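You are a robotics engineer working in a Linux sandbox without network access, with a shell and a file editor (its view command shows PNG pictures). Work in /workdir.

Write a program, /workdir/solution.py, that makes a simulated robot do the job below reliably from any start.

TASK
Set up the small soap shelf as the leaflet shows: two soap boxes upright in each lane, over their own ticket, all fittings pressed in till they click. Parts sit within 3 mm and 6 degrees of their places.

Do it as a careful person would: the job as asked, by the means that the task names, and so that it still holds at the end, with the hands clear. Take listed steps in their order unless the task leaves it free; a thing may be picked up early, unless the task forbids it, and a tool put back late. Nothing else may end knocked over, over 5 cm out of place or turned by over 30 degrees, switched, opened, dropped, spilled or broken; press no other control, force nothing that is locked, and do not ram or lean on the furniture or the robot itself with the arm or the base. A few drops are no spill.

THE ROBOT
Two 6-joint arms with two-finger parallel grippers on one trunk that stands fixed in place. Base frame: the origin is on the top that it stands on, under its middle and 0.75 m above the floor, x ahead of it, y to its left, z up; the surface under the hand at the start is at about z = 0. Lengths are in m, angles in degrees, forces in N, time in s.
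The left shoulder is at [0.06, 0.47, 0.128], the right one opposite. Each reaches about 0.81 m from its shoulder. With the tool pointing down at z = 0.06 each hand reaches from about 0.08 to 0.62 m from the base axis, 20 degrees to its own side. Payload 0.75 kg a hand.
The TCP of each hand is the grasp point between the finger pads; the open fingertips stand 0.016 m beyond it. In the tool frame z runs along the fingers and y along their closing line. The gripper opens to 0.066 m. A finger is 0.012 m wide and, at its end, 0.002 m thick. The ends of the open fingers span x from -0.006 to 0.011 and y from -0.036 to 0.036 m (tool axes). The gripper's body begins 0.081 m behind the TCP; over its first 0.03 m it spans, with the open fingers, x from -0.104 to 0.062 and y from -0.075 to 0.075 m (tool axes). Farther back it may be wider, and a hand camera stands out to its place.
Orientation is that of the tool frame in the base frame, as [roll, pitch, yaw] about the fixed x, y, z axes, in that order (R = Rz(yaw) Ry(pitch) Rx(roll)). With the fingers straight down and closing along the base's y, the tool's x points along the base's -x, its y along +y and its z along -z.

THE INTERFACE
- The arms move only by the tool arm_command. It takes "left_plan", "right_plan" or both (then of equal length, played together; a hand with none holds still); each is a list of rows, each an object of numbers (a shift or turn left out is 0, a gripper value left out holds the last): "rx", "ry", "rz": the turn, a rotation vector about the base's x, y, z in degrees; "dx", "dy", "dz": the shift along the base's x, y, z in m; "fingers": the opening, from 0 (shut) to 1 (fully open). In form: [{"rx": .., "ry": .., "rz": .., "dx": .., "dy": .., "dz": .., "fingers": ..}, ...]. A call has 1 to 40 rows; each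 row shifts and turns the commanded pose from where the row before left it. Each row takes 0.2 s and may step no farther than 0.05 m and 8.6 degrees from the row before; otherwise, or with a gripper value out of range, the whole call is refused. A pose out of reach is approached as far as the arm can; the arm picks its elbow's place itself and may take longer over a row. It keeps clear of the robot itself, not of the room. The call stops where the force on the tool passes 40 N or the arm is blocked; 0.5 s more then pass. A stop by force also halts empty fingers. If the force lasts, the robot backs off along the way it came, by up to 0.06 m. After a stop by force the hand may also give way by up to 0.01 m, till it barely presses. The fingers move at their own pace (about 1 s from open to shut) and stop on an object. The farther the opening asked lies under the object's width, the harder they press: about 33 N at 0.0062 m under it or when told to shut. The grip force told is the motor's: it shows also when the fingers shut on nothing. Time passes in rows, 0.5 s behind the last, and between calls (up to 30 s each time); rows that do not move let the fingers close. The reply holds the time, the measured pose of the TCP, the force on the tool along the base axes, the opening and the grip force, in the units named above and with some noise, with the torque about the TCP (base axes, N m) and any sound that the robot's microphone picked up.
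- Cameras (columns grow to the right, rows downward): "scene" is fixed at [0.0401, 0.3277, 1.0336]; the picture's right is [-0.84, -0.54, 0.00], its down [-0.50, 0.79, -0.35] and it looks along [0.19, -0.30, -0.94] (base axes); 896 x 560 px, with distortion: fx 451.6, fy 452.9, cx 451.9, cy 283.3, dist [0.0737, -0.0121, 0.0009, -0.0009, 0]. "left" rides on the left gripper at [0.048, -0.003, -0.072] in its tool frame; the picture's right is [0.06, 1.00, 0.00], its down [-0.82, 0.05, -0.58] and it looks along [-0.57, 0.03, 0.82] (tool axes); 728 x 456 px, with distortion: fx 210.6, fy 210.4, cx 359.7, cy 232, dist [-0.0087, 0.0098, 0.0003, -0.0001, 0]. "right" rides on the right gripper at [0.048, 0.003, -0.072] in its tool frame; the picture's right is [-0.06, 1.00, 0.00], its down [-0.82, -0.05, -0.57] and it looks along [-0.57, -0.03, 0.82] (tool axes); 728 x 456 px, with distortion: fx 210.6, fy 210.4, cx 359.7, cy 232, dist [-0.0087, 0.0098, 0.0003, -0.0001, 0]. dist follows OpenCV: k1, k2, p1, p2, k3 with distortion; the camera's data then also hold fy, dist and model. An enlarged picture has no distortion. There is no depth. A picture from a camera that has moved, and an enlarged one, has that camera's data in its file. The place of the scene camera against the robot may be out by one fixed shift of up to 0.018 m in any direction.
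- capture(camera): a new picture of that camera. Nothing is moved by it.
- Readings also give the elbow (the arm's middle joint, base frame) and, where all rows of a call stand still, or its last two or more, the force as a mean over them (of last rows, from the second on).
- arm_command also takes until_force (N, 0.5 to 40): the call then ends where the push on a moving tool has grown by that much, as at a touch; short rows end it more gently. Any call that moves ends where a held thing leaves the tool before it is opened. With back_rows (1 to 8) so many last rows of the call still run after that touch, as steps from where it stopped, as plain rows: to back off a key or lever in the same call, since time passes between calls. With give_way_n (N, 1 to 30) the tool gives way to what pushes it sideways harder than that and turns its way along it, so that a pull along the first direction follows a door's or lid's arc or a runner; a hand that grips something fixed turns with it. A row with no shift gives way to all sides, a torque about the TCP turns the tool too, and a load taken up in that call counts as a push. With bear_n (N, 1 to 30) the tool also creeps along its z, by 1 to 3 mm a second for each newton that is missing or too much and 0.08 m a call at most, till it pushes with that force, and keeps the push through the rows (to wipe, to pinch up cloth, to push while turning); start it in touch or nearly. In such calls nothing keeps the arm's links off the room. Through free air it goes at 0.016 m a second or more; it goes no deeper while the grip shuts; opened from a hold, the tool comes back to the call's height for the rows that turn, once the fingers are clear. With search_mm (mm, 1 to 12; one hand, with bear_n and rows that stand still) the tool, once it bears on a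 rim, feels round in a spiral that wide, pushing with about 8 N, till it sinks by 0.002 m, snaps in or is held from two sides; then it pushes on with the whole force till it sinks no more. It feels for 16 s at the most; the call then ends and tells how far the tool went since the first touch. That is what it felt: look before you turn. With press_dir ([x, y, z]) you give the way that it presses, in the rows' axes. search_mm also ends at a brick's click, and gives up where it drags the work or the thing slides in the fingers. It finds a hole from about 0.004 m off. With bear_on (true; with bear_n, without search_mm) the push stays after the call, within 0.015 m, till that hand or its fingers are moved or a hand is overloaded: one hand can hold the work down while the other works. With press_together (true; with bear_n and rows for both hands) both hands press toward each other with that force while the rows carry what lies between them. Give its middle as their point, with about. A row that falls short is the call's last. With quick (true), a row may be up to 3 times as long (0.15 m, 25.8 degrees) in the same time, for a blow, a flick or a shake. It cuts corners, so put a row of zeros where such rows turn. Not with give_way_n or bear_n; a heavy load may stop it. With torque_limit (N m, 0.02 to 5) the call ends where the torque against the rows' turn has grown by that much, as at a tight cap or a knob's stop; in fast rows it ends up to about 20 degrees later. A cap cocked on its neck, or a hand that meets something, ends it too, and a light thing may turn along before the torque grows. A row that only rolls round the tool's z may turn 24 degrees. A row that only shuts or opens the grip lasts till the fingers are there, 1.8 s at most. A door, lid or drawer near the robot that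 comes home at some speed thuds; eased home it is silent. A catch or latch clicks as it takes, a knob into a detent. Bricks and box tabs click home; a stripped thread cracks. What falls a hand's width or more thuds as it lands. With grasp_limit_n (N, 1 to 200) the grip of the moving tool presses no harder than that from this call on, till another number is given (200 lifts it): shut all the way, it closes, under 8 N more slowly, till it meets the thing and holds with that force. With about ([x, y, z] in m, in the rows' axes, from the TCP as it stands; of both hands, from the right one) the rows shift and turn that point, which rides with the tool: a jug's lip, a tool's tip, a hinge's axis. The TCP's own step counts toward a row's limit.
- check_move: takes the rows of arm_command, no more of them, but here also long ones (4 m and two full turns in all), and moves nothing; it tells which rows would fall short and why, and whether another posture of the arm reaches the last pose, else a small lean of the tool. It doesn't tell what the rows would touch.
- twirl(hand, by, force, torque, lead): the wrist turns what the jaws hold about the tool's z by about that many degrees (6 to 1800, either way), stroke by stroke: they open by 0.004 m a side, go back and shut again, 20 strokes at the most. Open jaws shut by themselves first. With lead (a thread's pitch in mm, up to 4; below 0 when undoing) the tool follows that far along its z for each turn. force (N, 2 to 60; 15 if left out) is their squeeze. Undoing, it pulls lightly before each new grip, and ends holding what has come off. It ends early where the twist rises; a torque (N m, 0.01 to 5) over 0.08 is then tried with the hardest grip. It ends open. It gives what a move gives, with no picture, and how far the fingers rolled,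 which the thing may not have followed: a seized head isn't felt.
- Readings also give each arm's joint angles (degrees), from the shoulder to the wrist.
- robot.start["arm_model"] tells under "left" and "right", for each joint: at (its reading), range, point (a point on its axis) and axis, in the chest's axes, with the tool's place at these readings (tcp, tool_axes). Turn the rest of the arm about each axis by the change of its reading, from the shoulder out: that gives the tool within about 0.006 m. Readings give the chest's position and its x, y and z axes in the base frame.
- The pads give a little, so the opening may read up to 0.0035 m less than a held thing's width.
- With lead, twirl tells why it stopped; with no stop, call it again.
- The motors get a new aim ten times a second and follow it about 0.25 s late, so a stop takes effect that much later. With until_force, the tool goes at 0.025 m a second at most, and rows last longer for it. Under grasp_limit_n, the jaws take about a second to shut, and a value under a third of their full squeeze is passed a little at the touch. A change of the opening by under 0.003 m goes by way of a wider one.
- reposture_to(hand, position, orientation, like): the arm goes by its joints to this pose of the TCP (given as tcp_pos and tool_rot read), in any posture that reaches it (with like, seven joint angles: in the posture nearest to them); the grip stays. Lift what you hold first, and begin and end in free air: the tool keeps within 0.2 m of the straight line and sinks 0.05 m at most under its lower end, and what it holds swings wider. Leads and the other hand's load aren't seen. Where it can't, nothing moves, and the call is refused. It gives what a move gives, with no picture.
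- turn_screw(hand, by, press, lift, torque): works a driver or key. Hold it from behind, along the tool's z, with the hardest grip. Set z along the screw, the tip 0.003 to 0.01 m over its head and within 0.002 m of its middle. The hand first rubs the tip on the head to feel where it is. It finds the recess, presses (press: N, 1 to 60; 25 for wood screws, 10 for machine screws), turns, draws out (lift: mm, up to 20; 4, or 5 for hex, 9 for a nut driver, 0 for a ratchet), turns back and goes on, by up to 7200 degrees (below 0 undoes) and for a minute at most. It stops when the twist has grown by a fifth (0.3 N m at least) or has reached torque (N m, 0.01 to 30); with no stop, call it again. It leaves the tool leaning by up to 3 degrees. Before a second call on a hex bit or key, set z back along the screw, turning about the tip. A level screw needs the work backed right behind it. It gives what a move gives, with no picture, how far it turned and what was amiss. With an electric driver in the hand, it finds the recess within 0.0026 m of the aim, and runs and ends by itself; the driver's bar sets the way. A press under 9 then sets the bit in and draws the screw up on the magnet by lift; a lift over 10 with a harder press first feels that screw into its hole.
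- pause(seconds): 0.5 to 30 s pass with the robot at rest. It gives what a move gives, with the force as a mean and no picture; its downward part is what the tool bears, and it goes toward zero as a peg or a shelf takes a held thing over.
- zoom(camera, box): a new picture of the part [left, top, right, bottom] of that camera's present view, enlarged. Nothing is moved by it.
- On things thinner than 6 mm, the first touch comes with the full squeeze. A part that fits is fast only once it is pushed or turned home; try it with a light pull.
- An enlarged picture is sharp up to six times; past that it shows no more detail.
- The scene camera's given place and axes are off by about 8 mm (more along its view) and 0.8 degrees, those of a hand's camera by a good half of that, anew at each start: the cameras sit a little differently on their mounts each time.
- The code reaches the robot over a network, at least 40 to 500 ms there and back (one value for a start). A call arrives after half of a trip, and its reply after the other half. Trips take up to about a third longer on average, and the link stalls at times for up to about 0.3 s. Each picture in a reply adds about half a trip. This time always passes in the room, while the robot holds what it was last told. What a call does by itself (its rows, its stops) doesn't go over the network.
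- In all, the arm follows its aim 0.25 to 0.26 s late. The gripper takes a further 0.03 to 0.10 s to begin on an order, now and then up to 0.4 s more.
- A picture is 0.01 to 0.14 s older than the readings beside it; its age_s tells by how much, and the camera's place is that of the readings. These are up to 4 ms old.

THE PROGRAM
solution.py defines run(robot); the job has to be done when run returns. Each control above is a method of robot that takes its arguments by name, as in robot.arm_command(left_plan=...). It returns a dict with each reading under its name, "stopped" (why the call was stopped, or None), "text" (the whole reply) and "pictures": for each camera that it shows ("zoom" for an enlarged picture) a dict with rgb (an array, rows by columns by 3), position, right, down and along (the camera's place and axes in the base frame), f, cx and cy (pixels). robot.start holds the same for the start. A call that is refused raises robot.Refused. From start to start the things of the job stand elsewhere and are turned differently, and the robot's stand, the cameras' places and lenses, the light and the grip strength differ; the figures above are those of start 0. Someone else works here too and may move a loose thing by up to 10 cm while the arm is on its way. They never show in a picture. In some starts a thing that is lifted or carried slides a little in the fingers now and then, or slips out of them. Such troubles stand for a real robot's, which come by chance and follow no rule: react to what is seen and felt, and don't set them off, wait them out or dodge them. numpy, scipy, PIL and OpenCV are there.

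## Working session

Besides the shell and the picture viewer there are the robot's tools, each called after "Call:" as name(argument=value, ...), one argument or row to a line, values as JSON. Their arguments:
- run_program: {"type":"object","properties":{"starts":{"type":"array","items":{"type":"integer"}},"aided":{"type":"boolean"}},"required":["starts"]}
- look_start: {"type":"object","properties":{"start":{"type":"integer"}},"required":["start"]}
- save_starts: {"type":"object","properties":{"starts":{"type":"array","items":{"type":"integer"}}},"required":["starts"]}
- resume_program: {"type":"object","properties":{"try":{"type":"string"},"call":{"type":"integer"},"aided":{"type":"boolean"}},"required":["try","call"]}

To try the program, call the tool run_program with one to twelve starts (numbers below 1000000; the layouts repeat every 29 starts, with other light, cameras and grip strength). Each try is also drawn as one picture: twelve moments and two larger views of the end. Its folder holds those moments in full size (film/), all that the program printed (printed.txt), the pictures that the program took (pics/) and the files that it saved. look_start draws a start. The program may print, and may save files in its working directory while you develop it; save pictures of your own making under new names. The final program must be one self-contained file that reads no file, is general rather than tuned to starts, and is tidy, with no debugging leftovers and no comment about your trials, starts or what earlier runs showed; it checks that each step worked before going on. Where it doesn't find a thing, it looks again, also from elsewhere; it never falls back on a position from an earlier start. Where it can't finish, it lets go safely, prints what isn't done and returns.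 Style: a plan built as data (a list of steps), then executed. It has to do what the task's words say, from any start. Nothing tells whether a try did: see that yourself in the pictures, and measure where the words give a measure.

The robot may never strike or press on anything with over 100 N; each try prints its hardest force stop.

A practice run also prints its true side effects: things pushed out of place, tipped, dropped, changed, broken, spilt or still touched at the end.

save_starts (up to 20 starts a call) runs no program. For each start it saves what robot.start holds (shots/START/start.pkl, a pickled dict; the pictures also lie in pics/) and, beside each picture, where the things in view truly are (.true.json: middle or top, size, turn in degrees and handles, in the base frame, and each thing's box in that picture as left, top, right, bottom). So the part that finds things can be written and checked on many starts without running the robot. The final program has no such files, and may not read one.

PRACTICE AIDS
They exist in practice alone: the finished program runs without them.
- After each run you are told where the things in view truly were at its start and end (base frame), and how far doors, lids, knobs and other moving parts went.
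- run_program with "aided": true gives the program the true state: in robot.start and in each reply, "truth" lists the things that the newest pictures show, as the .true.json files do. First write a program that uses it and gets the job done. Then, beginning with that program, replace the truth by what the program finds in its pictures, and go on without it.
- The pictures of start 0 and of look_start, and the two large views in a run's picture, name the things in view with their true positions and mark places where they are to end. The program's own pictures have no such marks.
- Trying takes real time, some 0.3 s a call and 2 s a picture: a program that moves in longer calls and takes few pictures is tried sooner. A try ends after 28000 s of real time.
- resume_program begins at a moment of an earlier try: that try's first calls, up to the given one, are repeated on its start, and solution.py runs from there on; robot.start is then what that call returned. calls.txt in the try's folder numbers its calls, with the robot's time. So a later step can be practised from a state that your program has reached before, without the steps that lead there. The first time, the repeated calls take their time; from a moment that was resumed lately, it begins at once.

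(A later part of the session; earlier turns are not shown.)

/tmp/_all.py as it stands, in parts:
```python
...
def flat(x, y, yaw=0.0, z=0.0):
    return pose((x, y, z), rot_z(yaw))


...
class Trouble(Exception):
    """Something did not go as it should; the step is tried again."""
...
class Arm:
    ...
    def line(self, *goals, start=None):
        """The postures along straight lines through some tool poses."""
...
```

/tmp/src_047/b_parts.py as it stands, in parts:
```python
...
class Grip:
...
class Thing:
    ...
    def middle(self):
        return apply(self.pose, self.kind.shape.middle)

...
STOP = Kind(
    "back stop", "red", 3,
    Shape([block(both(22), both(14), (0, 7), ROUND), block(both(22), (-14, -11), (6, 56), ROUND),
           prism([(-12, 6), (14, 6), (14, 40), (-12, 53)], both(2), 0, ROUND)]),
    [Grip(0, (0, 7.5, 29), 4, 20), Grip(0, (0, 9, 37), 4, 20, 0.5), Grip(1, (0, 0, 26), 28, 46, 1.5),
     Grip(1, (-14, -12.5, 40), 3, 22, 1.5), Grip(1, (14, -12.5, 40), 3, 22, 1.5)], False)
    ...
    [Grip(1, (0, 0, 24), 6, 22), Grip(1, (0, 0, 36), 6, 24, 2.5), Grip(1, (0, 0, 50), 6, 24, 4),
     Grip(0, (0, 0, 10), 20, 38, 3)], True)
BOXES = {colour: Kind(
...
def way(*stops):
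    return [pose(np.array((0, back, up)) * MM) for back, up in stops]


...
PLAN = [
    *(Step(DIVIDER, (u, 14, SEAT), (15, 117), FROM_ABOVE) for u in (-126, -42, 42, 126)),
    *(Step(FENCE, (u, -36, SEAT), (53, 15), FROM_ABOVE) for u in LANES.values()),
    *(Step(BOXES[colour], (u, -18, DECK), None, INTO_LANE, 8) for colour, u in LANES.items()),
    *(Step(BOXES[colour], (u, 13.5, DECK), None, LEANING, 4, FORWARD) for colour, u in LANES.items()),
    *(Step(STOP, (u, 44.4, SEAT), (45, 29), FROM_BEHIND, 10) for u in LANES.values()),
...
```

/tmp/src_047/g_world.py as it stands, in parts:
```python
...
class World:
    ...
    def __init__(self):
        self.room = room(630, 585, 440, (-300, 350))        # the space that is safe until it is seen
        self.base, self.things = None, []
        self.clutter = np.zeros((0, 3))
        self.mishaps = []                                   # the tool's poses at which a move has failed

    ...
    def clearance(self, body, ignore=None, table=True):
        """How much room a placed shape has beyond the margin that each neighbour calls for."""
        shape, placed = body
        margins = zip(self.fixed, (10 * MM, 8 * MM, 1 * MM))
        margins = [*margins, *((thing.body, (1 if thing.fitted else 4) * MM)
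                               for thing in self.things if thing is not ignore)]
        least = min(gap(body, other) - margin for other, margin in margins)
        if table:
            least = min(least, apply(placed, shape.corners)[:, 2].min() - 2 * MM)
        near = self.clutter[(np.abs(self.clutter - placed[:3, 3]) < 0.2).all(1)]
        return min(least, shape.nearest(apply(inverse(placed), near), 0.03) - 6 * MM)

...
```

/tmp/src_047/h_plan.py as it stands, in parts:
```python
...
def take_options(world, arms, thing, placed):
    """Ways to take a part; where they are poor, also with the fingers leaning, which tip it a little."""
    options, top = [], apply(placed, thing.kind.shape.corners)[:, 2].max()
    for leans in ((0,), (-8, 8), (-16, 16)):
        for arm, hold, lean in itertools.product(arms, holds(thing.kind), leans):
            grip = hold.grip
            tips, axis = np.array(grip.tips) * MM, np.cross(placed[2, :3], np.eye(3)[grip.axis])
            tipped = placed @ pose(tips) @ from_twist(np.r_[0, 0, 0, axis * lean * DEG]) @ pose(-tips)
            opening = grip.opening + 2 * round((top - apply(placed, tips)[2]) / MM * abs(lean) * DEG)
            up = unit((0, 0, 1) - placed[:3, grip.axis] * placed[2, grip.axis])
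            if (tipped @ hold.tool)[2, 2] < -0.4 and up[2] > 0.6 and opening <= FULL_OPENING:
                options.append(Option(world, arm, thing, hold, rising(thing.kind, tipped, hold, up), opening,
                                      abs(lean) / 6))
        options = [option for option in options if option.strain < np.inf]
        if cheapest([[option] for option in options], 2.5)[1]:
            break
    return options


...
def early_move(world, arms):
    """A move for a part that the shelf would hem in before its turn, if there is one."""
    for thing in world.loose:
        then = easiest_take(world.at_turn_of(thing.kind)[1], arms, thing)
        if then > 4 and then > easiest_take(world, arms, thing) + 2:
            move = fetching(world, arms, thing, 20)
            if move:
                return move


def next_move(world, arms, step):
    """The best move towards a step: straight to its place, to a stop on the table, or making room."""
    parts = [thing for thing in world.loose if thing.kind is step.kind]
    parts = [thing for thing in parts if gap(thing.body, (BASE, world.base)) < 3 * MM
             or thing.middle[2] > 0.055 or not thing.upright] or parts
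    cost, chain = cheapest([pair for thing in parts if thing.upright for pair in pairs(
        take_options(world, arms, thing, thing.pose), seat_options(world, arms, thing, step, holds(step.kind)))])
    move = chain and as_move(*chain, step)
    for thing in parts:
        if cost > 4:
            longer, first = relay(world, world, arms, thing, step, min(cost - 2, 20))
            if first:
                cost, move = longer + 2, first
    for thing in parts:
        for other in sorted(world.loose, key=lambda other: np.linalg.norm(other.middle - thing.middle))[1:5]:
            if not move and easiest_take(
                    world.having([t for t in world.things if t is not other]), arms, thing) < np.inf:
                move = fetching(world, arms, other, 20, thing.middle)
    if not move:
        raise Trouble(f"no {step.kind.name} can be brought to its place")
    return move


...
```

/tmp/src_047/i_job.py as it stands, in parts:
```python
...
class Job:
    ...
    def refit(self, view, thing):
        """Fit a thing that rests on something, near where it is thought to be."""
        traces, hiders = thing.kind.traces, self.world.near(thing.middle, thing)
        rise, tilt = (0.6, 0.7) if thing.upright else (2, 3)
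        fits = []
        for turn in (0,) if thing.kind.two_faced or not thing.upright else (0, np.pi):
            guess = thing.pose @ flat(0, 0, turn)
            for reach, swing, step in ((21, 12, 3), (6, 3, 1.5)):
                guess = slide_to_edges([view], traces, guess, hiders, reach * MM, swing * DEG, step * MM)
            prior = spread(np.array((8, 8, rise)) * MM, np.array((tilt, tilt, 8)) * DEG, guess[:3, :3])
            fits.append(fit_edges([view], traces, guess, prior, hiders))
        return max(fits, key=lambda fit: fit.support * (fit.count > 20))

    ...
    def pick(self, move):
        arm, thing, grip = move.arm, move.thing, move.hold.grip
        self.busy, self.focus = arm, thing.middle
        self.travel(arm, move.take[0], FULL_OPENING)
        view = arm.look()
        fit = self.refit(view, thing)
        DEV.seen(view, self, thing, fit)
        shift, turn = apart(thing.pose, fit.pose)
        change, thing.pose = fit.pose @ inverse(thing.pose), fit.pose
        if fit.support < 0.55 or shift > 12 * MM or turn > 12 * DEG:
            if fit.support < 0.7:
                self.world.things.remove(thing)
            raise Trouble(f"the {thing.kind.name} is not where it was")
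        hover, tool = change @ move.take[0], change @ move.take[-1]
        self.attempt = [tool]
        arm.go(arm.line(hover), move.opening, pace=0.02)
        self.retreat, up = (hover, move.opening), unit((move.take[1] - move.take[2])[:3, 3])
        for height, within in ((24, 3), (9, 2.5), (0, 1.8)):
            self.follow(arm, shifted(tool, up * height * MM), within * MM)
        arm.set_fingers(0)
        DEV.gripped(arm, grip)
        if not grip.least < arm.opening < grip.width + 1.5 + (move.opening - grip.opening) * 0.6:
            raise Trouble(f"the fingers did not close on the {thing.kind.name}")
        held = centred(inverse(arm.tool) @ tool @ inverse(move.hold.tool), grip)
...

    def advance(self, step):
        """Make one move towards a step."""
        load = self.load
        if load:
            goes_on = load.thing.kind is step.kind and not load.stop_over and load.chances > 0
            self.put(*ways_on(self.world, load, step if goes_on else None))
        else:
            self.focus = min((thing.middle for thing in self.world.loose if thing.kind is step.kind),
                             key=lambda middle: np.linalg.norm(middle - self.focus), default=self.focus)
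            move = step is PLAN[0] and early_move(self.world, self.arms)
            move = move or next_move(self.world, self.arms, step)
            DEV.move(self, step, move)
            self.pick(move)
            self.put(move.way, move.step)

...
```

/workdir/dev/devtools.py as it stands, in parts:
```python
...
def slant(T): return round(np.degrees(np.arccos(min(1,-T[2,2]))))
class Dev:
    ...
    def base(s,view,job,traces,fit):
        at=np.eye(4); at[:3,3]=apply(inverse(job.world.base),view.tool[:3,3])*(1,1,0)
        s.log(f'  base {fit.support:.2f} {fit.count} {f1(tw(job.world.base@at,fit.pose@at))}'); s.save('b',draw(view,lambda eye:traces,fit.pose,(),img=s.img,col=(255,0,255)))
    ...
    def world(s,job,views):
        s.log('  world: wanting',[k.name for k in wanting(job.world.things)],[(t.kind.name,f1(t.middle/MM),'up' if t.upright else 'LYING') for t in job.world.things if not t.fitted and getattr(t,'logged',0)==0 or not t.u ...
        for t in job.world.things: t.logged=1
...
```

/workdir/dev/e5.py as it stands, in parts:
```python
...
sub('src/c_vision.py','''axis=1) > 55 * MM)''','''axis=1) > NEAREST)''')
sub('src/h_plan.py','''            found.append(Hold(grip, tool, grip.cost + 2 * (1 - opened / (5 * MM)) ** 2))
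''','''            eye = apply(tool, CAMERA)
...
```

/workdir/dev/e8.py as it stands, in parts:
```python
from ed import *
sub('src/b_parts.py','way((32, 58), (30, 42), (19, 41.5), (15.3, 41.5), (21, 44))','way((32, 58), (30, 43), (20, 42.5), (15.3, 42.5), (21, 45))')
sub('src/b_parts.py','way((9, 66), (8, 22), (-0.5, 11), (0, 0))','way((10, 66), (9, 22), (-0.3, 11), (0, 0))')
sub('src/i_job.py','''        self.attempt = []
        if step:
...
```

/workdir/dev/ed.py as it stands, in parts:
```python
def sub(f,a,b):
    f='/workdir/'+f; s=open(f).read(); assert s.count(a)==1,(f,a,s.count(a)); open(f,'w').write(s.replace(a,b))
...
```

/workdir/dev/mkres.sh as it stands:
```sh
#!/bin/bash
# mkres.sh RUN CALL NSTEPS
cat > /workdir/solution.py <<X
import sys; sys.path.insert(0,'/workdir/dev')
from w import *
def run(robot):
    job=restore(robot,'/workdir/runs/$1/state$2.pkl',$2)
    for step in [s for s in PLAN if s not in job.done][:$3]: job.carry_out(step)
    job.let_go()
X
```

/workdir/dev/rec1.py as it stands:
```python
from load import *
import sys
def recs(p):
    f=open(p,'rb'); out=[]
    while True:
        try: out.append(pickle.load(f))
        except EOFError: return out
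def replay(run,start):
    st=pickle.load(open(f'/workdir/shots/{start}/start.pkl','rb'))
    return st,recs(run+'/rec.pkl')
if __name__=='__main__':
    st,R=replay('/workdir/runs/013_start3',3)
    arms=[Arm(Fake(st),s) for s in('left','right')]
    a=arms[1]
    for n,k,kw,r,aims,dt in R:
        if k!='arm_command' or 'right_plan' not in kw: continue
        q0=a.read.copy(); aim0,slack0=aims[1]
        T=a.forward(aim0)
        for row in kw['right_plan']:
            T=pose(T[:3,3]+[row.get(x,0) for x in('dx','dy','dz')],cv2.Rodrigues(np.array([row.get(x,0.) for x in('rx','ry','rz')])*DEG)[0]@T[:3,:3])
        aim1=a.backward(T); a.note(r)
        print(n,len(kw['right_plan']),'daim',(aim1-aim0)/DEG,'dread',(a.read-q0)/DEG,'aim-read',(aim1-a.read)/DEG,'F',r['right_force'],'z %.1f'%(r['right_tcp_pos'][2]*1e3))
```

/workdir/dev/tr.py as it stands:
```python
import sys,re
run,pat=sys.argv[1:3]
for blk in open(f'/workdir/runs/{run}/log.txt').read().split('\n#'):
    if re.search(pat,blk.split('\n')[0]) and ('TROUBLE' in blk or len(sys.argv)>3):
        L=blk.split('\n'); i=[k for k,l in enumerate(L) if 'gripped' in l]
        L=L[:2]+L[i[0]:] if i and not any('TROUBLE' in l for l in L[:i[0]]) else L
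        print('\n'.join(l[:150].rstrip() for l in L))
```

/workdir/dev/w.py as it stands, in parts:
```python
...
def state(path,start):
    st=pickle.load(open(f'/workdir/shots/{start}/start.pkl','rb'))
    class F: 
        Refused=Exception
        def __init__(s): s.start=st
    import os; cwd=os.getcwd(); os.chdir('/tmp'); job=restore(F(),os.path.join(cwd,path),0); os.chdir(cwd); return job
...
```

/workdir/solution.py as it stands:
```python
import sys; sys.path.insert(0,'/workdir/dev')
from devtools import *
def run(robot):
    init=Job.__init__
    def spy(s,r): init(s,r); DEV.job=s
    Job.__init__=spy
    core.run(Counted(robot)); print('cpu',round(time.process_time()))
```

View /tmp/m.jpg

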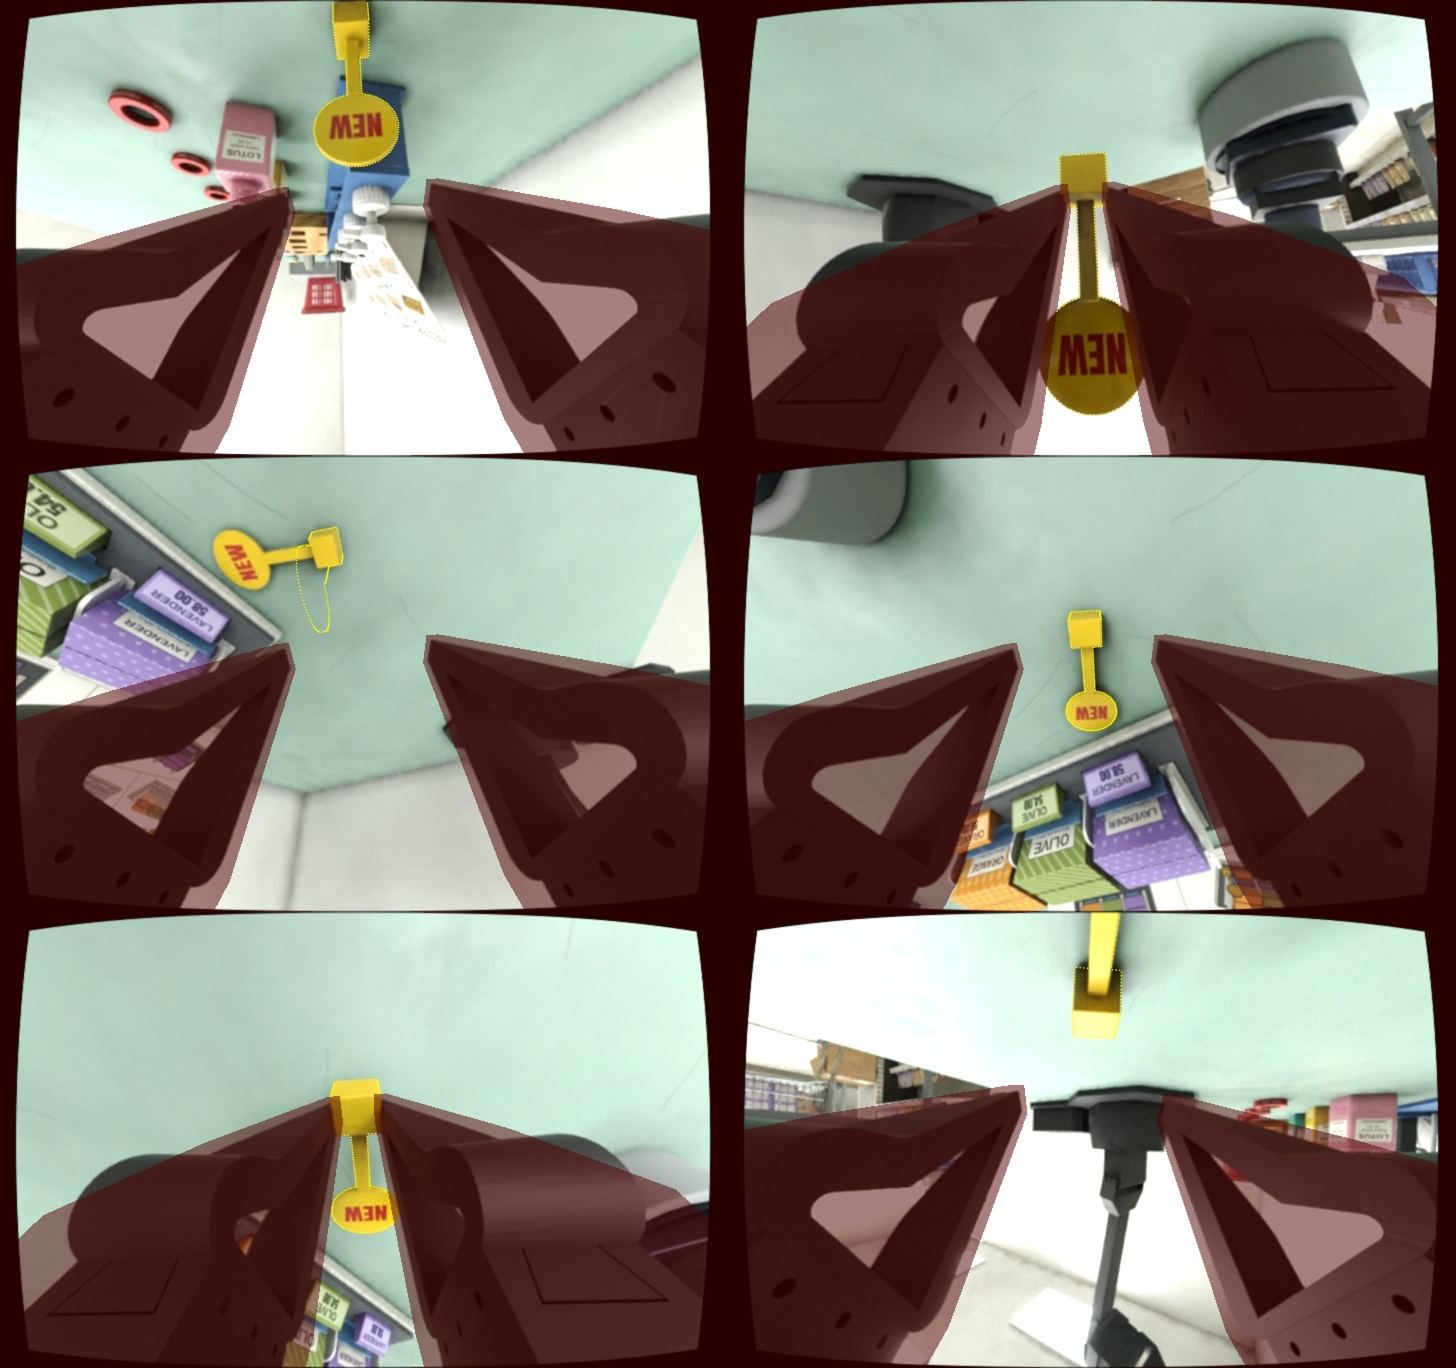

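```bash
cd /workdir/runs/047_start66; python3 -c "
import cv2,numpy as np
ims=[cv2.imread(f) for f in ['v30a.jpg','v33a.jpg','v36a.jpg','v37b.jpg']]
ims=[cv2.resize(i,(728,456)) if i is not None else np.zeros((456,728,3),'u1') for i in ims]
cv2.imwrite('/tmp/m.jpg',np.vstack([np.hstack(ims[k:k+2]) for k in (0,2)]))"; cat /workdir/src/c_vision.py
```

```text
# ---------------------------------------------------------------- pictures

NEAREST = 55 * MM           # what is nearer to a camera is no use for measuring
TABLE = (-0.15, -0.09)
HUES = {"blue": (137, 28, 0.08), "lavender": (65, 28, 0.15), "red": (-2, 20, 0.2),
        "orange": (-51, 14, 0.2), "yellow": (-78, 5, 0.28), "olive": (-100, 10, 0.18)}


class View:
    """A picture without distortion, with the pose of the camera that took it."""

    def __init__(self, picture, balance=(1, 1, 1)):
        rgb = np.ascontiguousarray(picture["rgb"])
        self.focal = np.array([picture["f"], picture.get("fy", picture["f"])], float)
        self.centre = np.array([picture["cx"], picture["cy"]], float) - 0.5
        if "dist" in picture:
            lens = np.c_[np.diag(np.r_[self.focal, 1])[:, :2], np.r_[self.centre, 1]]
            rgb = cv2.undistort(rgb, lens, np.array(picture["dist"], float))
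        self.raw, self.balance = rgb, np.float32(balance)
        self.size = np.array(rgb.shape[1::-1])
        axes = np.array([picture[k] for k in ("right", "down", "along")], float).T
        self.pose = pose(picture["position"], Rotation.from_matrix(axes).as_matrix())
        self.blind = self.empty

    @property
    def empty(self):
        return ~self.raw.any(2)

    @property
    @functools.lru_cache(8)
    def rgb(self):
        return cv2.GaussianBlur(self.raw.astype(np.float32), (0, 0), 0.6) * self.balance

    def pixels(self, points):
        """Where points given in the camera's frame show."""
        return points[..., :2] / np.maximum(points[..., 2:], 0.005) * self.focal + self.centre

    def project(self, points):
        return self.pixels(apply(inverse(self.pose), points))

    def rays(self, pixels):
        xy = (np.asarray(pixels, float) - self.centre) / self.focal
        return np.concatenate([xy, np.ones(xy.shape[:-1] + (1,))], -1) @ self.pose[:3, :3].T

    def ground(self, pixels, height=0.0):
        """The points at some height that show at these pixels."""
        rays = self.rays(pixels)
        return self.pose[:3, 3] + rays * (height - self.pose[2, 3]) / np.minimum(rays[..., 2:], -0.02)

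    def sees(self, pixels):
        inside = ((pixels > 2) & (pixels < self.size - 3)).all(-1)
        return inside & ~pick_pixels(self.blind, pixels)

    def paint(self, bodies, corner=(0, 0), size=None, scale=1.0):
        """The silhouette of some placed shapes, as a mask of the picture or of a window in it."""
        mask = np.zeros((self.size if size is None else size)[::-1], np.uint8)
        for shape, placed in bodies:
            to_camera = inverse(self.pose) @ placed
            for solid in shape.solids:
                corners = ahead(apply(to_camera, solid.corners))
                if len(corners):
                    spots = (self.pixels(corners) + 0.5 - corner) * scale - 0.5
                    cv2.fillConvexPoly(mask, cv2.convexHull(np.int32(spots * 16)), 1, shift=4)
        return mask

    @functools.lru_cache(16)
    def map(self, colour):
        return likeness(self.rgb, colour)

    @functools.lru_cache(200)
    def packed_mask(self, colour):
        return np.packbits(coloured(self.rgb, colour))

    def mask(self, colour):
        return np.unpackbits(self.packed_mask(colour), count=self.blind.size).reshape(self.blind.shape) > self.blind


def ahead(corners, near=0.01):
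    """The corners of a convex solid, cut off just in front of the camera."""
    front, back = corners[corners[:, 2] > near], corners[corners[:, 2] <= near]
    if not len(back):
        return front
    share = (front[:, None, 2:] - near) / (front[:, None, 2:] - back[:, 2:])
    return np.vstack([front, (front[:, None] + (back - front[:, None]) * share).reshape(-1, 3)])


def pick_pixels(image, pixels):
    at = np.clip(np.rint(pixels), 0, np.array(image.shape[1::-1]) - 1).astype(int)
    return image[at[..., 1], at[..., 0]]


def sample(image, pixels):
    return cv2.remap(image, pixels.astype(np.float32), None, cv2.INTER_LINEAR,
                     borderMode=cv2.BORDER_REPLICATE)


def chroma(rgb):
    """Red and blue against green, which shade leaves alone."""
    level = np.log(rgb + np.float32(4))
    return level[..., 0] - level[..., 1], level[..., 2] - level[..., 1]


def white_balance(rgb):
    """Gains that give the table, which fills much of the picture, its own colour."""
    red, blue = chroma(rgb.astype(np.float32))
    table = (rgb[..., 1] > 50) & (abs(red + 0.22) < 0.16) & (abs(blue + 0.12) < 0.16)
    if table.mean() < 0.03:
        return np.ones(3)
    return np.exp([TABLE[0] - np.median(red[table]), 0, TABLE[1] - np.median(blue[table])])


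def likeness(rgb, colour):
    """A map that is higher on things of this colour than on what lies round them."""
    level = np.log(rgb.sum(2) + 15)
    if colour == "bright":
        return level * 1.2
    red, blue = chroma(rgb)
    if colour == "white":
        return level * 1.2 + np.clip(red + 0.5 * blue, -0.3, 0) * 4
    hue, half, least = HUES[colour]
    turned = (red + 0.07 + 1j * (blue + 0.05)) * np.complex64(np.exp(-1j * hue * DEG))
    strong = np.clip(turned.real / least - 1, 0, 1)
    aside = np.abs(turned.imag) - turned.real * np.float32(np.tan(half * DEG))
    return strong * np.clip(1 - aside / 0.05, 0, 1) * np.clip((rgb.max(2) - 18) / 15, 0, 1)


def coloured(rgb, colour):
    """The pixels that have this colour."""
    if colour in HUES:
        return likeness(rgb, colour) > 0.4
    red, blue = chroma(rgb)
    if colour == "table":
        return (red < -0.075) & (red > -0.33) & (abs(blue - 0.6 * red) < 0.075)
    return (abs(red) < 0.07) & (abs(blue + 0.07) < 0.075) & (rgb[..., 1] > 75)


def grown(mask, pixels):
    return cv2.dilate(np.uint8(mask), np.ones((2 * pixels + 1,) * 2, np.uint8)) > 0


# ---------------------------------------------------------------- fitting shapes to edges

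@dataclass
class Fit:
    pose: np.ndarray          # of the thing, in the frame of the view's pose
    support: float            # share of its visible outline that was found
    count: int                # outline points found
    weight: np.ndarray        # information about a twist in the thing's own frame


def outline_in(view, traces, placed, hiders):
    """The visible outline: points and outward directions in the thing's frame, and their colours.

    Other things hide it where they stand in front, or behind it in its own colour."""
    eye = apply(inverse(placed), view.pose[:3, 3])
    found = [(point, out, np.full(len(point), colour)) for point, out, colour in traces(eye)]
    point, out, colour = (np.concatenate(column) for column in zip(*found))
    world = apply(placed, point)
    keep = view.sees(view.project(world)) & (np.linalg.norm(point - eye, axis=1) > NEAREST)
    for other in hiders:
        back = inverse(other.pose)
        origin = apply(back, view.pose[:3, 3])
        rays = apply(back, world[keep]) - origin
        begins = other.kind.shape.entry(origin, rays, 0.7 * MM)
        keep[keep] = np.where(colour[keep] == other.kind.colour, np.isinf(begins),
                              begins > 1 - 1.5 * MM / np.linalg.norm(rays, axis=1))
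    return point[keep], out[keep], colour[keep]


def image_normals(view, to_camera, point, out):
    """Pixels of outline points, the edge's unit normal there and pixels per metre along it."""
    at = apply(to_camera, point)
    plane = unit(np.cross(at, np.cross(out @ to_camera[:3, :3].T, at)))
    normal = unit(plane[:, :2] / view.focal)
    return view.pixels(at), normal, view.focal[0] / np.maximum(at[:, 2], 0.01)


def find_edges(view, pixels, normal, colours, reach):
    """How far along each normal the colour falls off, and whether it clearly does."""
    steps = np.arange(-reach - 2.5, reach + 2.6, 0.5)
    line = pixels[:, None] + normal[:, None] * steps[:, None]
    side = normal[:, None, ::-1] * [1, -1]
    fall = np.zeros((len(pixels), len(steps) - 4))
    for colour in set(colours):
        rows = colours == colour
        values = sum(sample(view.map(colour), line[rows] + k * side[rows]) for k in (-1, 0, 1)) / 3
        fall[rows] = values[:, :-4] - values[:, 4:]
    rgb = sum(sample(view.rgb, line + k * side) for k in (-1, 0, 1))
    contrast = np.linalg.norm(rgb[:, :-4] - rgb[:, 4:], axis=2)
    steps = steps[2:-2]
    peak = (fall >= np.roll(fall, 1, 1)) & (fall >= np.roll(fall, -1, 1)) & (np.abs(steps) <= reach)
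    merit = peak * np.minimum(fall, 0.5) * (1 - 0.6 * (steps / (reach + 1.5)) ** 2)
    merit *= view.sees(line[:, 2:-2])
    best = merit.argmax(1)
    rows = np.arange(len(best))
    clear = merit[rows, best] > 0.07
    near = np.abs(np.arange(len(steps)) - best[:, None]) <= 2
    best = np.clip((contrast * near * (fall > 0)).argmax(1), 1, len(steps) - 2)
    left, mid, right = (contrast[rows, best + k] for k in (-1, 0, 1))
    nudge = np.clip(0.5 * (left - right) / np.minimum(left - 2 * mid + right, -1e-6), -0.5, 0.5)
    return steps[best] + 0.5 * nudge, clear


def pixel_rates(view, to_camera, point, normal):
    """How far each point moves along its normal (pixels) for a twist in the thing's frame."""
    at = apply(to_camera, point)
    scaled = normal * view.focal / at[:, 2:]
    rate = np.c_[scaled, -(scaled * at[:, :2]).sum(1) / at[:, 2]] @ to_camera[:3, :3]
    return np.c_[rate, np.cross(point, rate)]


def spread(shift, turn, frame=None, about=(0, 0, 0)):
    """Information for these deviations along and about the axes of frame, turning about a point."""
    sigma = np.r_[np.broadcast_to(shift, 3), np.broadcast_to(turn, 3)]
    axes = np.eye(3) if frame is None else frame
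    change = np.kron(np.eye(2), axes)
    change[:3, 3:] = axes @ np.cross(np.eye(3), about).T
    return change.T @ np.diag(sigma ** -2.0) @ change


def edges_in(view, traces, placed, hiders, reach, swell):
    """Outline points, the edges that a picture has near them, and what is known of those."""
    point, out, colours = outline_in(view, traces, placed, hiders)
    if len(point) >= 12:
        pixels, normal, scale = image_normals(view, inverse(view.pose) @ placed, point, out)
        reach = float(np.ceil(np.clip(reach * MM * np.median(scale), 2, 40)))
        offset, clear = find_edges(view, pixels + normal * swell, normal, colours, reach)
        return view, point, pixels + normal * (offset[:, None] + swell), normal, clear, reach, scale


def fit_edges(views, traces, start, prior, hiders=(), reaches=(3, 2, 1.2, 0.8)):
    """Refine a pose so that the outline meets the pictures' edges; reaches are in mm.

    Blur and shade make a thing look a little larger or smaller all round, which is fitted too."""
    placed, swell = start, 0.0
    prior = np.pad(prior, (0, 1)) + np.diag([0] * 6 + [0.5 ** -2])
    for far in reaches:
        found = [edges for view in views if (edges := edges_in(view, traces, placed, hiders, far, swell))]
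        if not found:
            return Fit(start, 0.0, 0, np.zeros((6, 6)))
        for width in (1.5, 1.0, 0.7, 0.6):
            weight, pull, met = 0, prior @ np.r_[to_twist(inverse(placed) @ start), -swell], []
            for view, point, edge, normal, clear, reach, scale in found:
                to_camera = inverse(view.pose) @ placed
                error = ((edge - view.pixels(apply(to_camera, point))) * normal).sum(1) - swell
                trust = clear * np.maximum(1 - (error / (width * reach + 0.3)) ** 2, 0) ** 2 / (1 + 0.5 * reach) ** 2
                rates = np.c_[pixel_rates(view, to_camera, point, normal), np.ones(len(point))]
                weight, pull = weight + (rates.T * trust) @ rates, pull + (rates.T * trust) @ error
                met += list(clear & (np.abs(error) < np.maximum(1.0, 0.4 * MM * scale)))
            change = np.linalg.solve(weight + prior, pull)
            placed, swell = placed @ from_twist(change[:6]), swell + change[6]
    return Fit(placed, np.mean(met), sum(met), weight[:6, :6])


def slide_to_edges(views, traces, start, hiders=(), reach=20 * MM, turn=6 * DEG, step=1.5 * MM):
    """The level shift and turn of a pose that best lays its outline on the pictures' edges."""
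    probes = []
    for view in views:
        point, out, colours = outline_in(view, traces, start, hiders)
        every = len(point) * len(views) // 300 + 1
        for colour in set(colours[::every]):
            own = np.flatnonzero(colours[::every] == colour) * every
            _, normal, scale = image_normals(view, inverse(view.pose) @ start, point[own], out[own])
            probes.append((view, view.map(colour), apply(start, point[own]),
                           normal * np.maximum(1.5, 0.7 * step * scale)[:, None]))
    if not probes:
        return start
    points = np.vstack([probe[2] for probe in probes])
    pivot = points.mean(0)
    arm = np.linalg.norm(points - pivot, axis=1).max()
    steps = np.arange(-round(reach / step), round(reach / step) + 1) * step
    grid = np.array([(x, y, 0) for x in steps for y in steps if np.hypot(x, y) <= reach * 1.01])
    best = (-np.inf, start)
    for angle in np.linspace(-turn, turn, 2 * int(np.ceil(turn * arm / step / 1.5)) + 1):
        turned = pose(pivot, rot_z(angle)) @ pose(-pivot)
        score, shifts = np.zeros(len(grid)), grid @ rot_z(yaw_of(start) + angle).T
        for view, levels, world, across in probes:
            at = view.project(apply(turned, world)[None] + shifts[:, None])
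            fall = sample(levels, at - across) - sample(levels, at + across)
            score += (np.clip(fall, -0.6, 0.6) * view.sees(at)).sum(1)
        k = score.argmax()
        if score[k] > best[0]:
            best = (score[k], pose(shifts[k]) @ turned @ start)
    return best[1]
```

View /tmp/m.jpg

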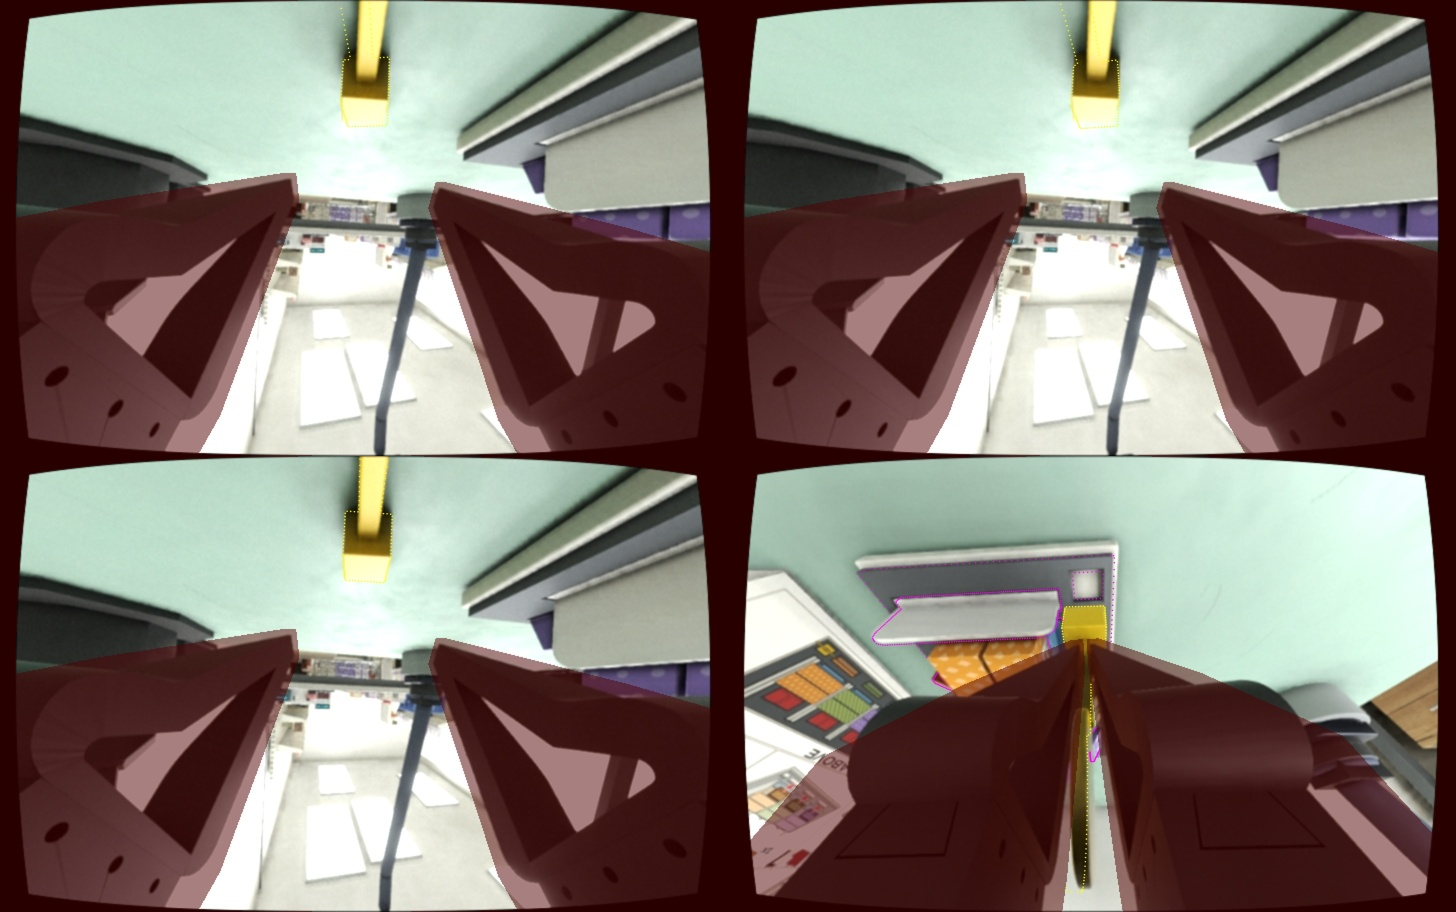

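```bash
cd /workdir/dev; cat > e1.py <<'E'
from ed import *
sub('src/b_parts.py',"Grip(0, (0, 0, 10), 20, 38, 3)","Grip(0, (0, 0, 10), 20, 58, 3)")
sub('src/i_job.py',"""        fits = []
        for turn in (0,) if thing.kind.two_faced or not thing.upright else (0, np.pi):
            guess = thing.pose @ flat(0, 0, turn)
            for reach, swing, step in ((21, 12, 3), (6, 3, 1.5)):
""","""        coarse, fine, fits = (21, 12, 3), (6, 3, 1.5), []
        tries = [(0, [fine]), (0, [coarse, fine])]
        for turn, searches in tries + [(np.pi, [coarse, fine])] * (thing.upright and not thing.kind.two_faced):
            guess = thing.pose @ flat(0, 0, turn)
            for reach, swing, step in searches:
""")
sub('src/i_job.py',"""        self.busy, self.focus = arm, thing.middle
        self.travel""","""        self.busy, self.focus, self.attempt = arm, thing.middle, move.take[-1:]
        self.travel""")
sub('src/i_job.py',"""        self.attempt = [tool]
        arm.go(arm.line(hover)""","""        arm.go(arm.line(hover)""")
sub('src/i_job.py',"""            move = step is PLAN[0] and early_move(self.world, self.arms)
            move = move or next_move(self.world, self.arms, step)
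""","""            move = self.choose(step)
""")
sub('src/i_job.py',"""    def advance(self, step):""","""    def choose(self, step):
        \"\"\"The next move; it comes closer to things than usual only if there is no other.\"\"\"
        for self.world.caution in (1.0, 0.7, 0.4):
            move = step is PLAN[0] and early_move(self.world, self.arms)
            if move := move or next_move(self.world, self.arms, step):
                return move
        raise Trouble(f"no {step.kind.name} can be brought to its place")

    def advance(self, step):""")
sub('src/h_plan.py',"""    if not move:
        raise Trouble(f"no {step.kind.name} can be brought to its place")
    return move
""","""    return move
""")
sub('src/h_plan.py',"((0,), (-8, 8), (-16, 16))","((0,), (-8, 8), (-16, 16), (-22, 22))")
sub('src/g_world.py',"""        self.mishaps = [] ""","""        self.caution = 1.0                                  # the share of the usual margins that is kept
        self.mishaps = [] """)
sub('src/g_world.py',"gap(body, other) - margin for","gap(body, other) - margin * self.caution for")
sub('src/g_world.py',"near), 0.03) - 6 * MM)","near), 0.03) - 6 * MM * self.caution)")
E
python3 e1.py; cat > t92.py <<'E'
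from w import *
import time
job=state('../runs/047_start67/state496.pkl',67%29)
W=job.world
far=max([t for t in W.loose if t.kind is STOP],key=lambda t:t.middle[1])
far.pose=W.base@PLAN[14].seat; far.fitted=True
oth=[t for t in W.loose if t.kind is STOP][0]
for W.caution in (1,.7,.4):
    t0=time.time()
    opts=take_options(W,job.arms,oth,oth.pose); print(W.caution,len(opts)); 
    for o in sorted(opts,key=lambda o:o.cost)[:4]: print('  ',o.hold.grip.tips,round(o.strain,1),round(o.cost,1),slant(o.way[-1]@o.hold.tool),slant(o.way[-1]@np.diag([1,-1,-1,1])),o.opening)
    m=next_move(W,job.arms,PLAN[15]); print(m and (m.hold.grip.tips,m.way[-1][:3,3],m.step),time.time()-t0)
E
python3 t92.py
```

```text
1 84
   (-14, -12.5, 40) 5.2 5.2 22 22 34
   (-14, -12.5, 40) 5.3 5.3 23 22 34
   (-14, -12.5, 40) 5.3 5.3 23 22 34
   (14, -12.5, 40) 5.3 5.5 22 22 34
((-14, -12.5, 40), array([0.18, 0.22, 0.  ]), None) 9.694257736206055
0.7 84
   (-14, -12.5, 40) 5.2 5.2 22 22 34
   (-14, -12.5, 40) 5.3 5.3 23 22 34
   (-14, -12.5, 40) 5.3 5.3 23 22 34
   (14, -12.5, 40) 5.3 5.3 22 22 34
((-14, -12.5, 40), array([0.18, 0.22, 0.  ]), None) 10.554954528808594
0.4 84
   (-14, -12.5, 40) 5.2 5.2 22 22 34
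   (-14, -12.5, 40) 5.3 5.3 23 22 34
   (-14, -12.5, 40) 5.3 5.3 23 22 34
   (14, -12.5, 40) 5.3 5.3 22 22 34
((-14, -12.5, 40), array([0.18, 0.22, 0.  ]), None) 11.14433479309082
```

```bash
cd /workdir/dev; ./mkres.sh 047_start67 496 2
```

```text
(no output)
```

Call:
resume_program(
  try="047_start67",
  call=496,
  aided=true,
)

```text
start 67: the program ran to its end; ended at 1057 s after 55 calls; force stops 0; side effects: none; picture: runs/048_start67/film.png
truly, at the start (base frame, m): slotted shelf base middle [0.394, 0.167, 0.011], turned -88.0 degrees; lavender soap box middle [0.122, -0.251, 0.026], turned 34.0 degrees; lavender soap box middle [0.344, -0.149, 0.026], turned 178.0 degrees; olive soap box middle [0.269, -0.253, 0.026], turned 44.0 degrees; olive soap box middle [0.495, -0.062, 0.026], turned -119.0 degrees; orange soap box middle [0.148, -0.034, 0.026], turned -137.0 degrees; orange soap box middle [0.247, -0.103, 0.026], turned -10.0 degrees; lane divider middle [0.236, 0.381, 0.023], turned 166.0 degrees; lane divider middle [0.217, 0.151, 0.023], turned -9.0 degrees; lane divider middle [0.336, 0.451, 0.023], turned 104.0 degrees; lane divider middle [0.513, 0.49, 0.023], turned 14.0 degrees; front fence middle [0.446, 0.388, 0.014], turned -59.0 degrees; back stop middle [0.359, 0.359, 0.028], turned -5.0 degrees; lavender price ticket middle [0.517, 0.287, 0.016], turned -101.0 degrees; front fence middle [0.399, 0.63, 0.014], turned 100.0 degrees; back stop middle [0.597, 0.614, 0.028], turned -20.0 degrees
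truly, at the end (base frame, m): slotted shelf base middle [0.394, 0.167, 0.011], turned -88.0 degrees; lavender soap box middle [0.373, 0.25, 0.047], turned 92.0 degrees; lavender soap box middle [0.406, 0.251, 0.047], turned -88.0 degrees; olive soap box middle [0.409, 0.168, 0.047], turned 92.0 degrees; olive soap box middle [0.375, 0.166, 0.047], turned -88.0 degrees; orange soap box middle [0.379, 0.082, 0.047], turned -88.0 degrees; orange soap box middle [0.412, 0.085, 0.047], turned -88.0 degrees; lane divider middle [0.409, 0.126, 0.037], turned -88.0 degrees; lane divider middle [0.406, 0.21, 0.037], turned 92.0 degrees; lane divider middle [0.403, 0.294, 0.037], turned 92.0 degrees; lane divider middle [0.413, 0.042, 0.037], turned 92.0 degrees; front fence middle [0.358, 0.166, 0.028], turned 93.0 degrees; back stop middle [0.435, 0.253, 0.042], turned -88.0 degrees; lavender price ticket middle [0.517, 0.287, 0.016], turned -101.0 degrees; front fence middle [0.361, 0.082, 0.028], turned 92.0 degrees; back stop middle [0.438, 0.169, 0.042], turned -88.0 degrees
```

```bash
cd /workdir/dev; cat ../runs/048_start67/log.txt | cut -c1-190
```

```text
#1 call 496 t=945 the back stop at 0, 44.4 mm on the base left final from [596.3 618.8 28.0] tips (0, 7.5, 29) slant 5/5
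  seen 0.98 185 [-0.5 -0.7 -0.2 -0.3 0.1 -1.3] | true-mine [-0.2 -0.0 0.2] yaw -0.2 tilt 0 vs 0.3
    at [0.4 -0.4 0.9] [-0.3 -0.1 0.2] F [0.3 2.7 2.3] 
    at [-0.7 0.1 0.8] [0.2 0.2 0.1] F [0.2 1.1 2.4] 
    at [1.0 0.5 0.8] [-0.0 -0.2 -0.3] F [0.0 1.1 2.5] 
  gripped 3.0 of 4 F 20.9
  held 0.96 122 [0.2 -0.7 -1.0 -0.3 -0.2 -0.7] open 3.0 | true-mine [-0.0 1.0 1.0] yaw -0.3 tilt 1 vs 1.0
  base 0.74 369 [-0.4 -0.6 -1.0 -0.1 0.1 0.1]
    at [-0.6 0.5 1.4] [0.4 -0.3 0.0] F [0.6 1.0 1.9] 
    at [-0.2 1.1 0.5] [-0.3 0.2 0.1] F [0.4 1.5 1.6] 
    at [-0.0 -0.2 0.7] [-0.1 0.1 0.1] F [0.7 0.2 4.6] 
    >> call 510 arm_command  : snap
    at [0.2 -0.0 -0.3] [-0.0 0.1 0.1] F [1.0 2.3 4.5] 
    at [0.2 -0.0 -0.3] [-0.0 0.0 0.1] F [0.3 1.7 5.6] 
    at [0.2 -0.0 -0.2] [-0.0 0.1 0.1] F [0.8 -0.3 -0.2] released
#2 call 513 t=976 the back stop at 84, 44.4 mm on the base left RELAY to [180.0 220.0 0.0] from [699.8 456.1 28.0] tips (-14, -12.5, 40) slant 0/0
  seen 0.99 171 [-0.8 0.4 -0.1 -0.4 0.2 1.2] | far
    at [0.7 -1.1 0.7] [0.0 -0.2 -0.0] F [-0.3 1.6 2.0] 
    at [-0.3 -0.2 -0.2] [-0.1 0.0 0.0] F [0.3 1.3 1.7] 
    at [-0.3 -0.0 0.7] [-0.1 0.0 0.1] F [0.5 2.0 1.7] 
  gripped 2.6 of 3 F 20.4
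  held 0.97 117 [0.4 -0.4 -0.6 -0.2 -0.1 -0.4] open 2.6 | far
    at [0.2 0.4 0.0] [0.1 -0.1 -0.1] F [0.1 0.9 1.4] 
    at [-1.1 -0.5 0.0] [0.1 -0.1 -0.1] F [-0.1 -0.4 2.5] 
    at [-0.6 -0.3 -0.1] [-0.0 -0.0 -0.0] F [-0.9 -0.4 9.4] 
    at [-0.6 -0.3 -0.2] [-0.0 -0.0 0.1] F [0.3 -0.8 9.9] 
    at [-0.6 -0.3 -0.2] [-0.0 -0.0 0.1] F [0.2 0.9 11.1] 
    at [-0.5 -0.7 -0.3] [-0.3 -0.1 0.2] F [1.4 0.4 0.9] released
#3 call 530 t=1020 the back stop at 84, 44.4 mm on the base left final from [180.0 220.0 28.0] tips (0, 7.5, 29) slant 5/5
  seen 1.00 189 [-0.1 -0.6 -0.3 -0.4 0.1 0.3] | far
    at [0.8 0.6 1.3] [0.1 -0.2 -0.3] F [0.1 -0.3 3.2] 
    at [0.5 0.3 0.4] [0.3 -0.2 0.2] F [-0.2 0.6 3.3] 
    at [-0.3 0.3 -0.1] [0.3 -0.0 0.2] F [0.6 0.4 2.8] 
  gripped 3.0 of 4 F 21.1
  held 0.84 106 [0.3 -0.5 -0.9 -0.3 -0.4 -0.2] open 3.0 | far
  base 0.77 384 [-0.4 -0.2 -1.0 -0.1 0.1 0.1]
    at [-0.5 0.0 2.5] [0.2 -0.4 -0.2] F [8.3 7.1 0.2] 
    at [-0.1 -0.6 1.8] [0.2 -0.5 -0.2] F [4.9 5.3 -0.7] 
    at [0.2 0.7 -1.3] [-0.1 0.0 0.4] F [8.7 7.6 0.3] 
    at [0.9 -0.3 2.0] [0.3 -0.0 -0.2] F [0.5 0.9 1.3] 
    >> call 545 arm_command  : snap
    at [0.0 -0.3 -0.2] [-0.0 -0.0 -0.0] F [4.4 2.6 5.9] 
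    at [0.0 -0.3 -0.2] [-0.0 -0.0 -0.0] F [3.9 4.1 10.8] 
    at [-0.2 0.0 -0.2] [0.1 0.1 -0.0] F [-0.3 0.3 -1.3] released
```

```bash
cd /workdir/dev; python3 fin.py ../runs/047_* | cut -c1-230; python3 t80.py 2>&1 | tail -12; for s in 65 66 67 68 69 70 71 72; do echo $s again $(grep -c again ../runs/047_start$s/log.txt) wiggle $(grep -c wiggle ../runs/047_start$s/log.txt) pop $(grep -c "pop" ../runs/047_start$s/log.txt); done
```

```text
/047_start65 boxes [-0.5 -1.3 0.1]0 [-0.1 -2.1 0.1]0 [-0.6 -1.8 0.1]0 [-1.0 0.5 0.1]-1 [0.4 -0.5 0.1]0 [-0.1 -0.2 0.1]-1 | odd [] unseen [6, 15, 17, 18]
/047_start66 boxes [1.5 -1.3 0.1]0 [0.7 -1.1 0.1]0 [-0.1 -0.9 0.1]-1 [0.7 -0.7 0.1]1 [1.0 0.5 0.1]0 [0.2 0.7 0.1]-1 | odd [] unseen [6, 13, 17, 18]
/047_start67 boxes [0.3 -0.1 0.1]0 [0.3 -1.0 0.1]0 [0.4 0.0 0.1]0 [0.5 1.4 0.1]0 [-0.5 1.5 0.1]0 [-1.4 1.6 0.1]0 | odd [] unseen [4, 15, 16, 17, 18]
/047_start68 boxes [0.0 1.0 0.1]0 [-0.0 -0.0 0.1]0 [0.0 -0.0 0.1]0 [-2.0 1.5 0.1]-1 [0.0 -0.5 0.1]1 [-1.0 0.5 0.1]0 | odd [] unseen [6, 14, 17, 18]
/047_start69 boxes [1.0 -0.0 0.1]1 [-2.0 -1.0 0.1]-1 [-1.0 -0.0 0.1]0 [1.0 0.5 0.1]0 [-1.0 -0.5 0.1]-2 [0.0 0.5 0.1]0 | odd [] unseen [4, 13, 17, 18]
/047_start70 boxes [0.1 1.6 0.1]0 [-0.4 -0.1 0.1]0 [-0.0 -0.8 0.1]0 [-0.6 1.2 0.1]0 [0.7 1.6 0.1]0 [-0.8 -1.2 0.1]-2 | odd [] unseen [13, 18]
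/047_start71 boxes [-1.3 0.5 0.1]0 [-2.3 -1.0 0.1]0 [-1.3 -1.4 0.1]-1 [0.3 2.0 0.1]0 [-1.8 0.5 0.1]1 [-1.8 -0.9 0.1]0 | odd [] unseen [4, 14, 18]
/047_start72 boxes [0.0 -1.0 0.1]0 [-0.0 -2.0 0.1]0 [-1.0 -1.0 0.1]0 [0.0 0.5 0.1]1 [0.0 -0.5 0.1]-2 [0.0 0.5 0.1]-1 | odd [] unseen [5, 15, 17, 18]
Traceback (most recent call last):
  File "/workdir/dev/t80.py", line 27, in <module>
    a=A[A[:,0]==rear]; print('rear' if rear else 'front',len(a));
        ~^^^^^
IndexError: too many indices for array: array is 1-dimensional, but 2 were indexed
65 again 3 wiggle 2 pop 0
66 again 2 wiggle 3 pop 0
67 again 6 wiggle 1 pop 0
68 again 5 wiggle 5 pop 0
69 again 2 wiggle 8 pop 0
70 again 8 wiggle 3 pop 0
71 again 5 wiggle 4 pop 0
72 again 7 wiggle 1 pop 0
```

```bash
cd /workdir/dev; for s in 65 68 69 70 71 72; do echo "== $s"; grep "TROUBLE\|world:" ../runs/047_start$s/log.txt | cut -c1-200; done; python3 tr.py 047_start68 'met something' all | cut -c1-170
```

```text
== 65
  TROUBLE at call 253: stopped in row 9 (right hand): the held thing left the tool; open 0.0 tips [551.3 -261.5 73.9]
  world: wanting [] [('olive box', '[558.5 -261.2 25.9]', 'up')]
  TROUBLE at call 273: the olive box has slid in the fingers; open 29.2 tips [164.4 -14.8 117.3]
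  TROUBLE at call 366: the olive box sits askew between the fingers; open 32.4 tips [502.1 -410.2 38.1]
== 68
  TROUBLE at call 244: the hand has met something on its way down; open 29.2 tips [315.9 83.8 87.7]
  TROUBLE at call 379: the olive box has slid in the fingers; open 29.2 tips [369.2 -4.1 121.9]
  TROUBLE at call 385: stopped in row 1 (right hand): the held thing left the tool; open 0.0 tips [364.2 -6.2 108.9]
  world: wanting [] [('olive box', '[353.7 -7.3 64.2]', 'LYING')]
  TROUBLE at call 405: stopped in row 10 (left hand): the held thing left the tool; open 0.0 tips [353.4 0.0 122.5]
  world: wanting [] [('olive box', '[354.2 -6.9 63.9]', 'LYING')]
  TROUBLE at call 473: the orange box has slid in the fingers; open 29.2 tips [366.3 -88.5 119.9]
  TROUBLE at call 640: the flag has slid in the fingers; open 4.9 tips [263.1 -135.4 92.2]
== 69
  TROUBLE at call 320: the lavender box sits askew between the fingers; open 32.4 tips [508.0 -370.1 39.2]
  TROUBLE at call 516: the back stop does not click; open 3.9 tips [435.1 -36.7 49.9]
  TROUBLE at call 560: the olive ticket has slid in the fingers; open 52.6 tips [314.6 53.2 77.8]
  TROUBLE at call 604: the flag has slid in the fingers; open 4.7 tips [314.5 -86.1 88.0]
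== 70
  TROUBLE at call 600: the flag has met the rim of its slot; open 5.3 tips [277.5 -34.4 45.4]
== 71
  TROUBLE at call 326: the lavender box has slid in the fingers; open 29.3 tips [179.7 20.9 74.2]
  TROUBLE at call 412: the orange box has slid in the fingers; open 29.3 tips [403.1 -82.4 120.1]
  TROUBLE at call 498: the back stop has slid in the fingers; open 2.2 tips [183.9 2.9 85.3]
  TROUBLE at call 553: the olive ticket is not where it was; open 65.4 tips [352.5 -356.5 55.5]
  world: wanting [] [('olive ticket', '[356.9 -257.3 15.5]', 'up')]
== 72
```

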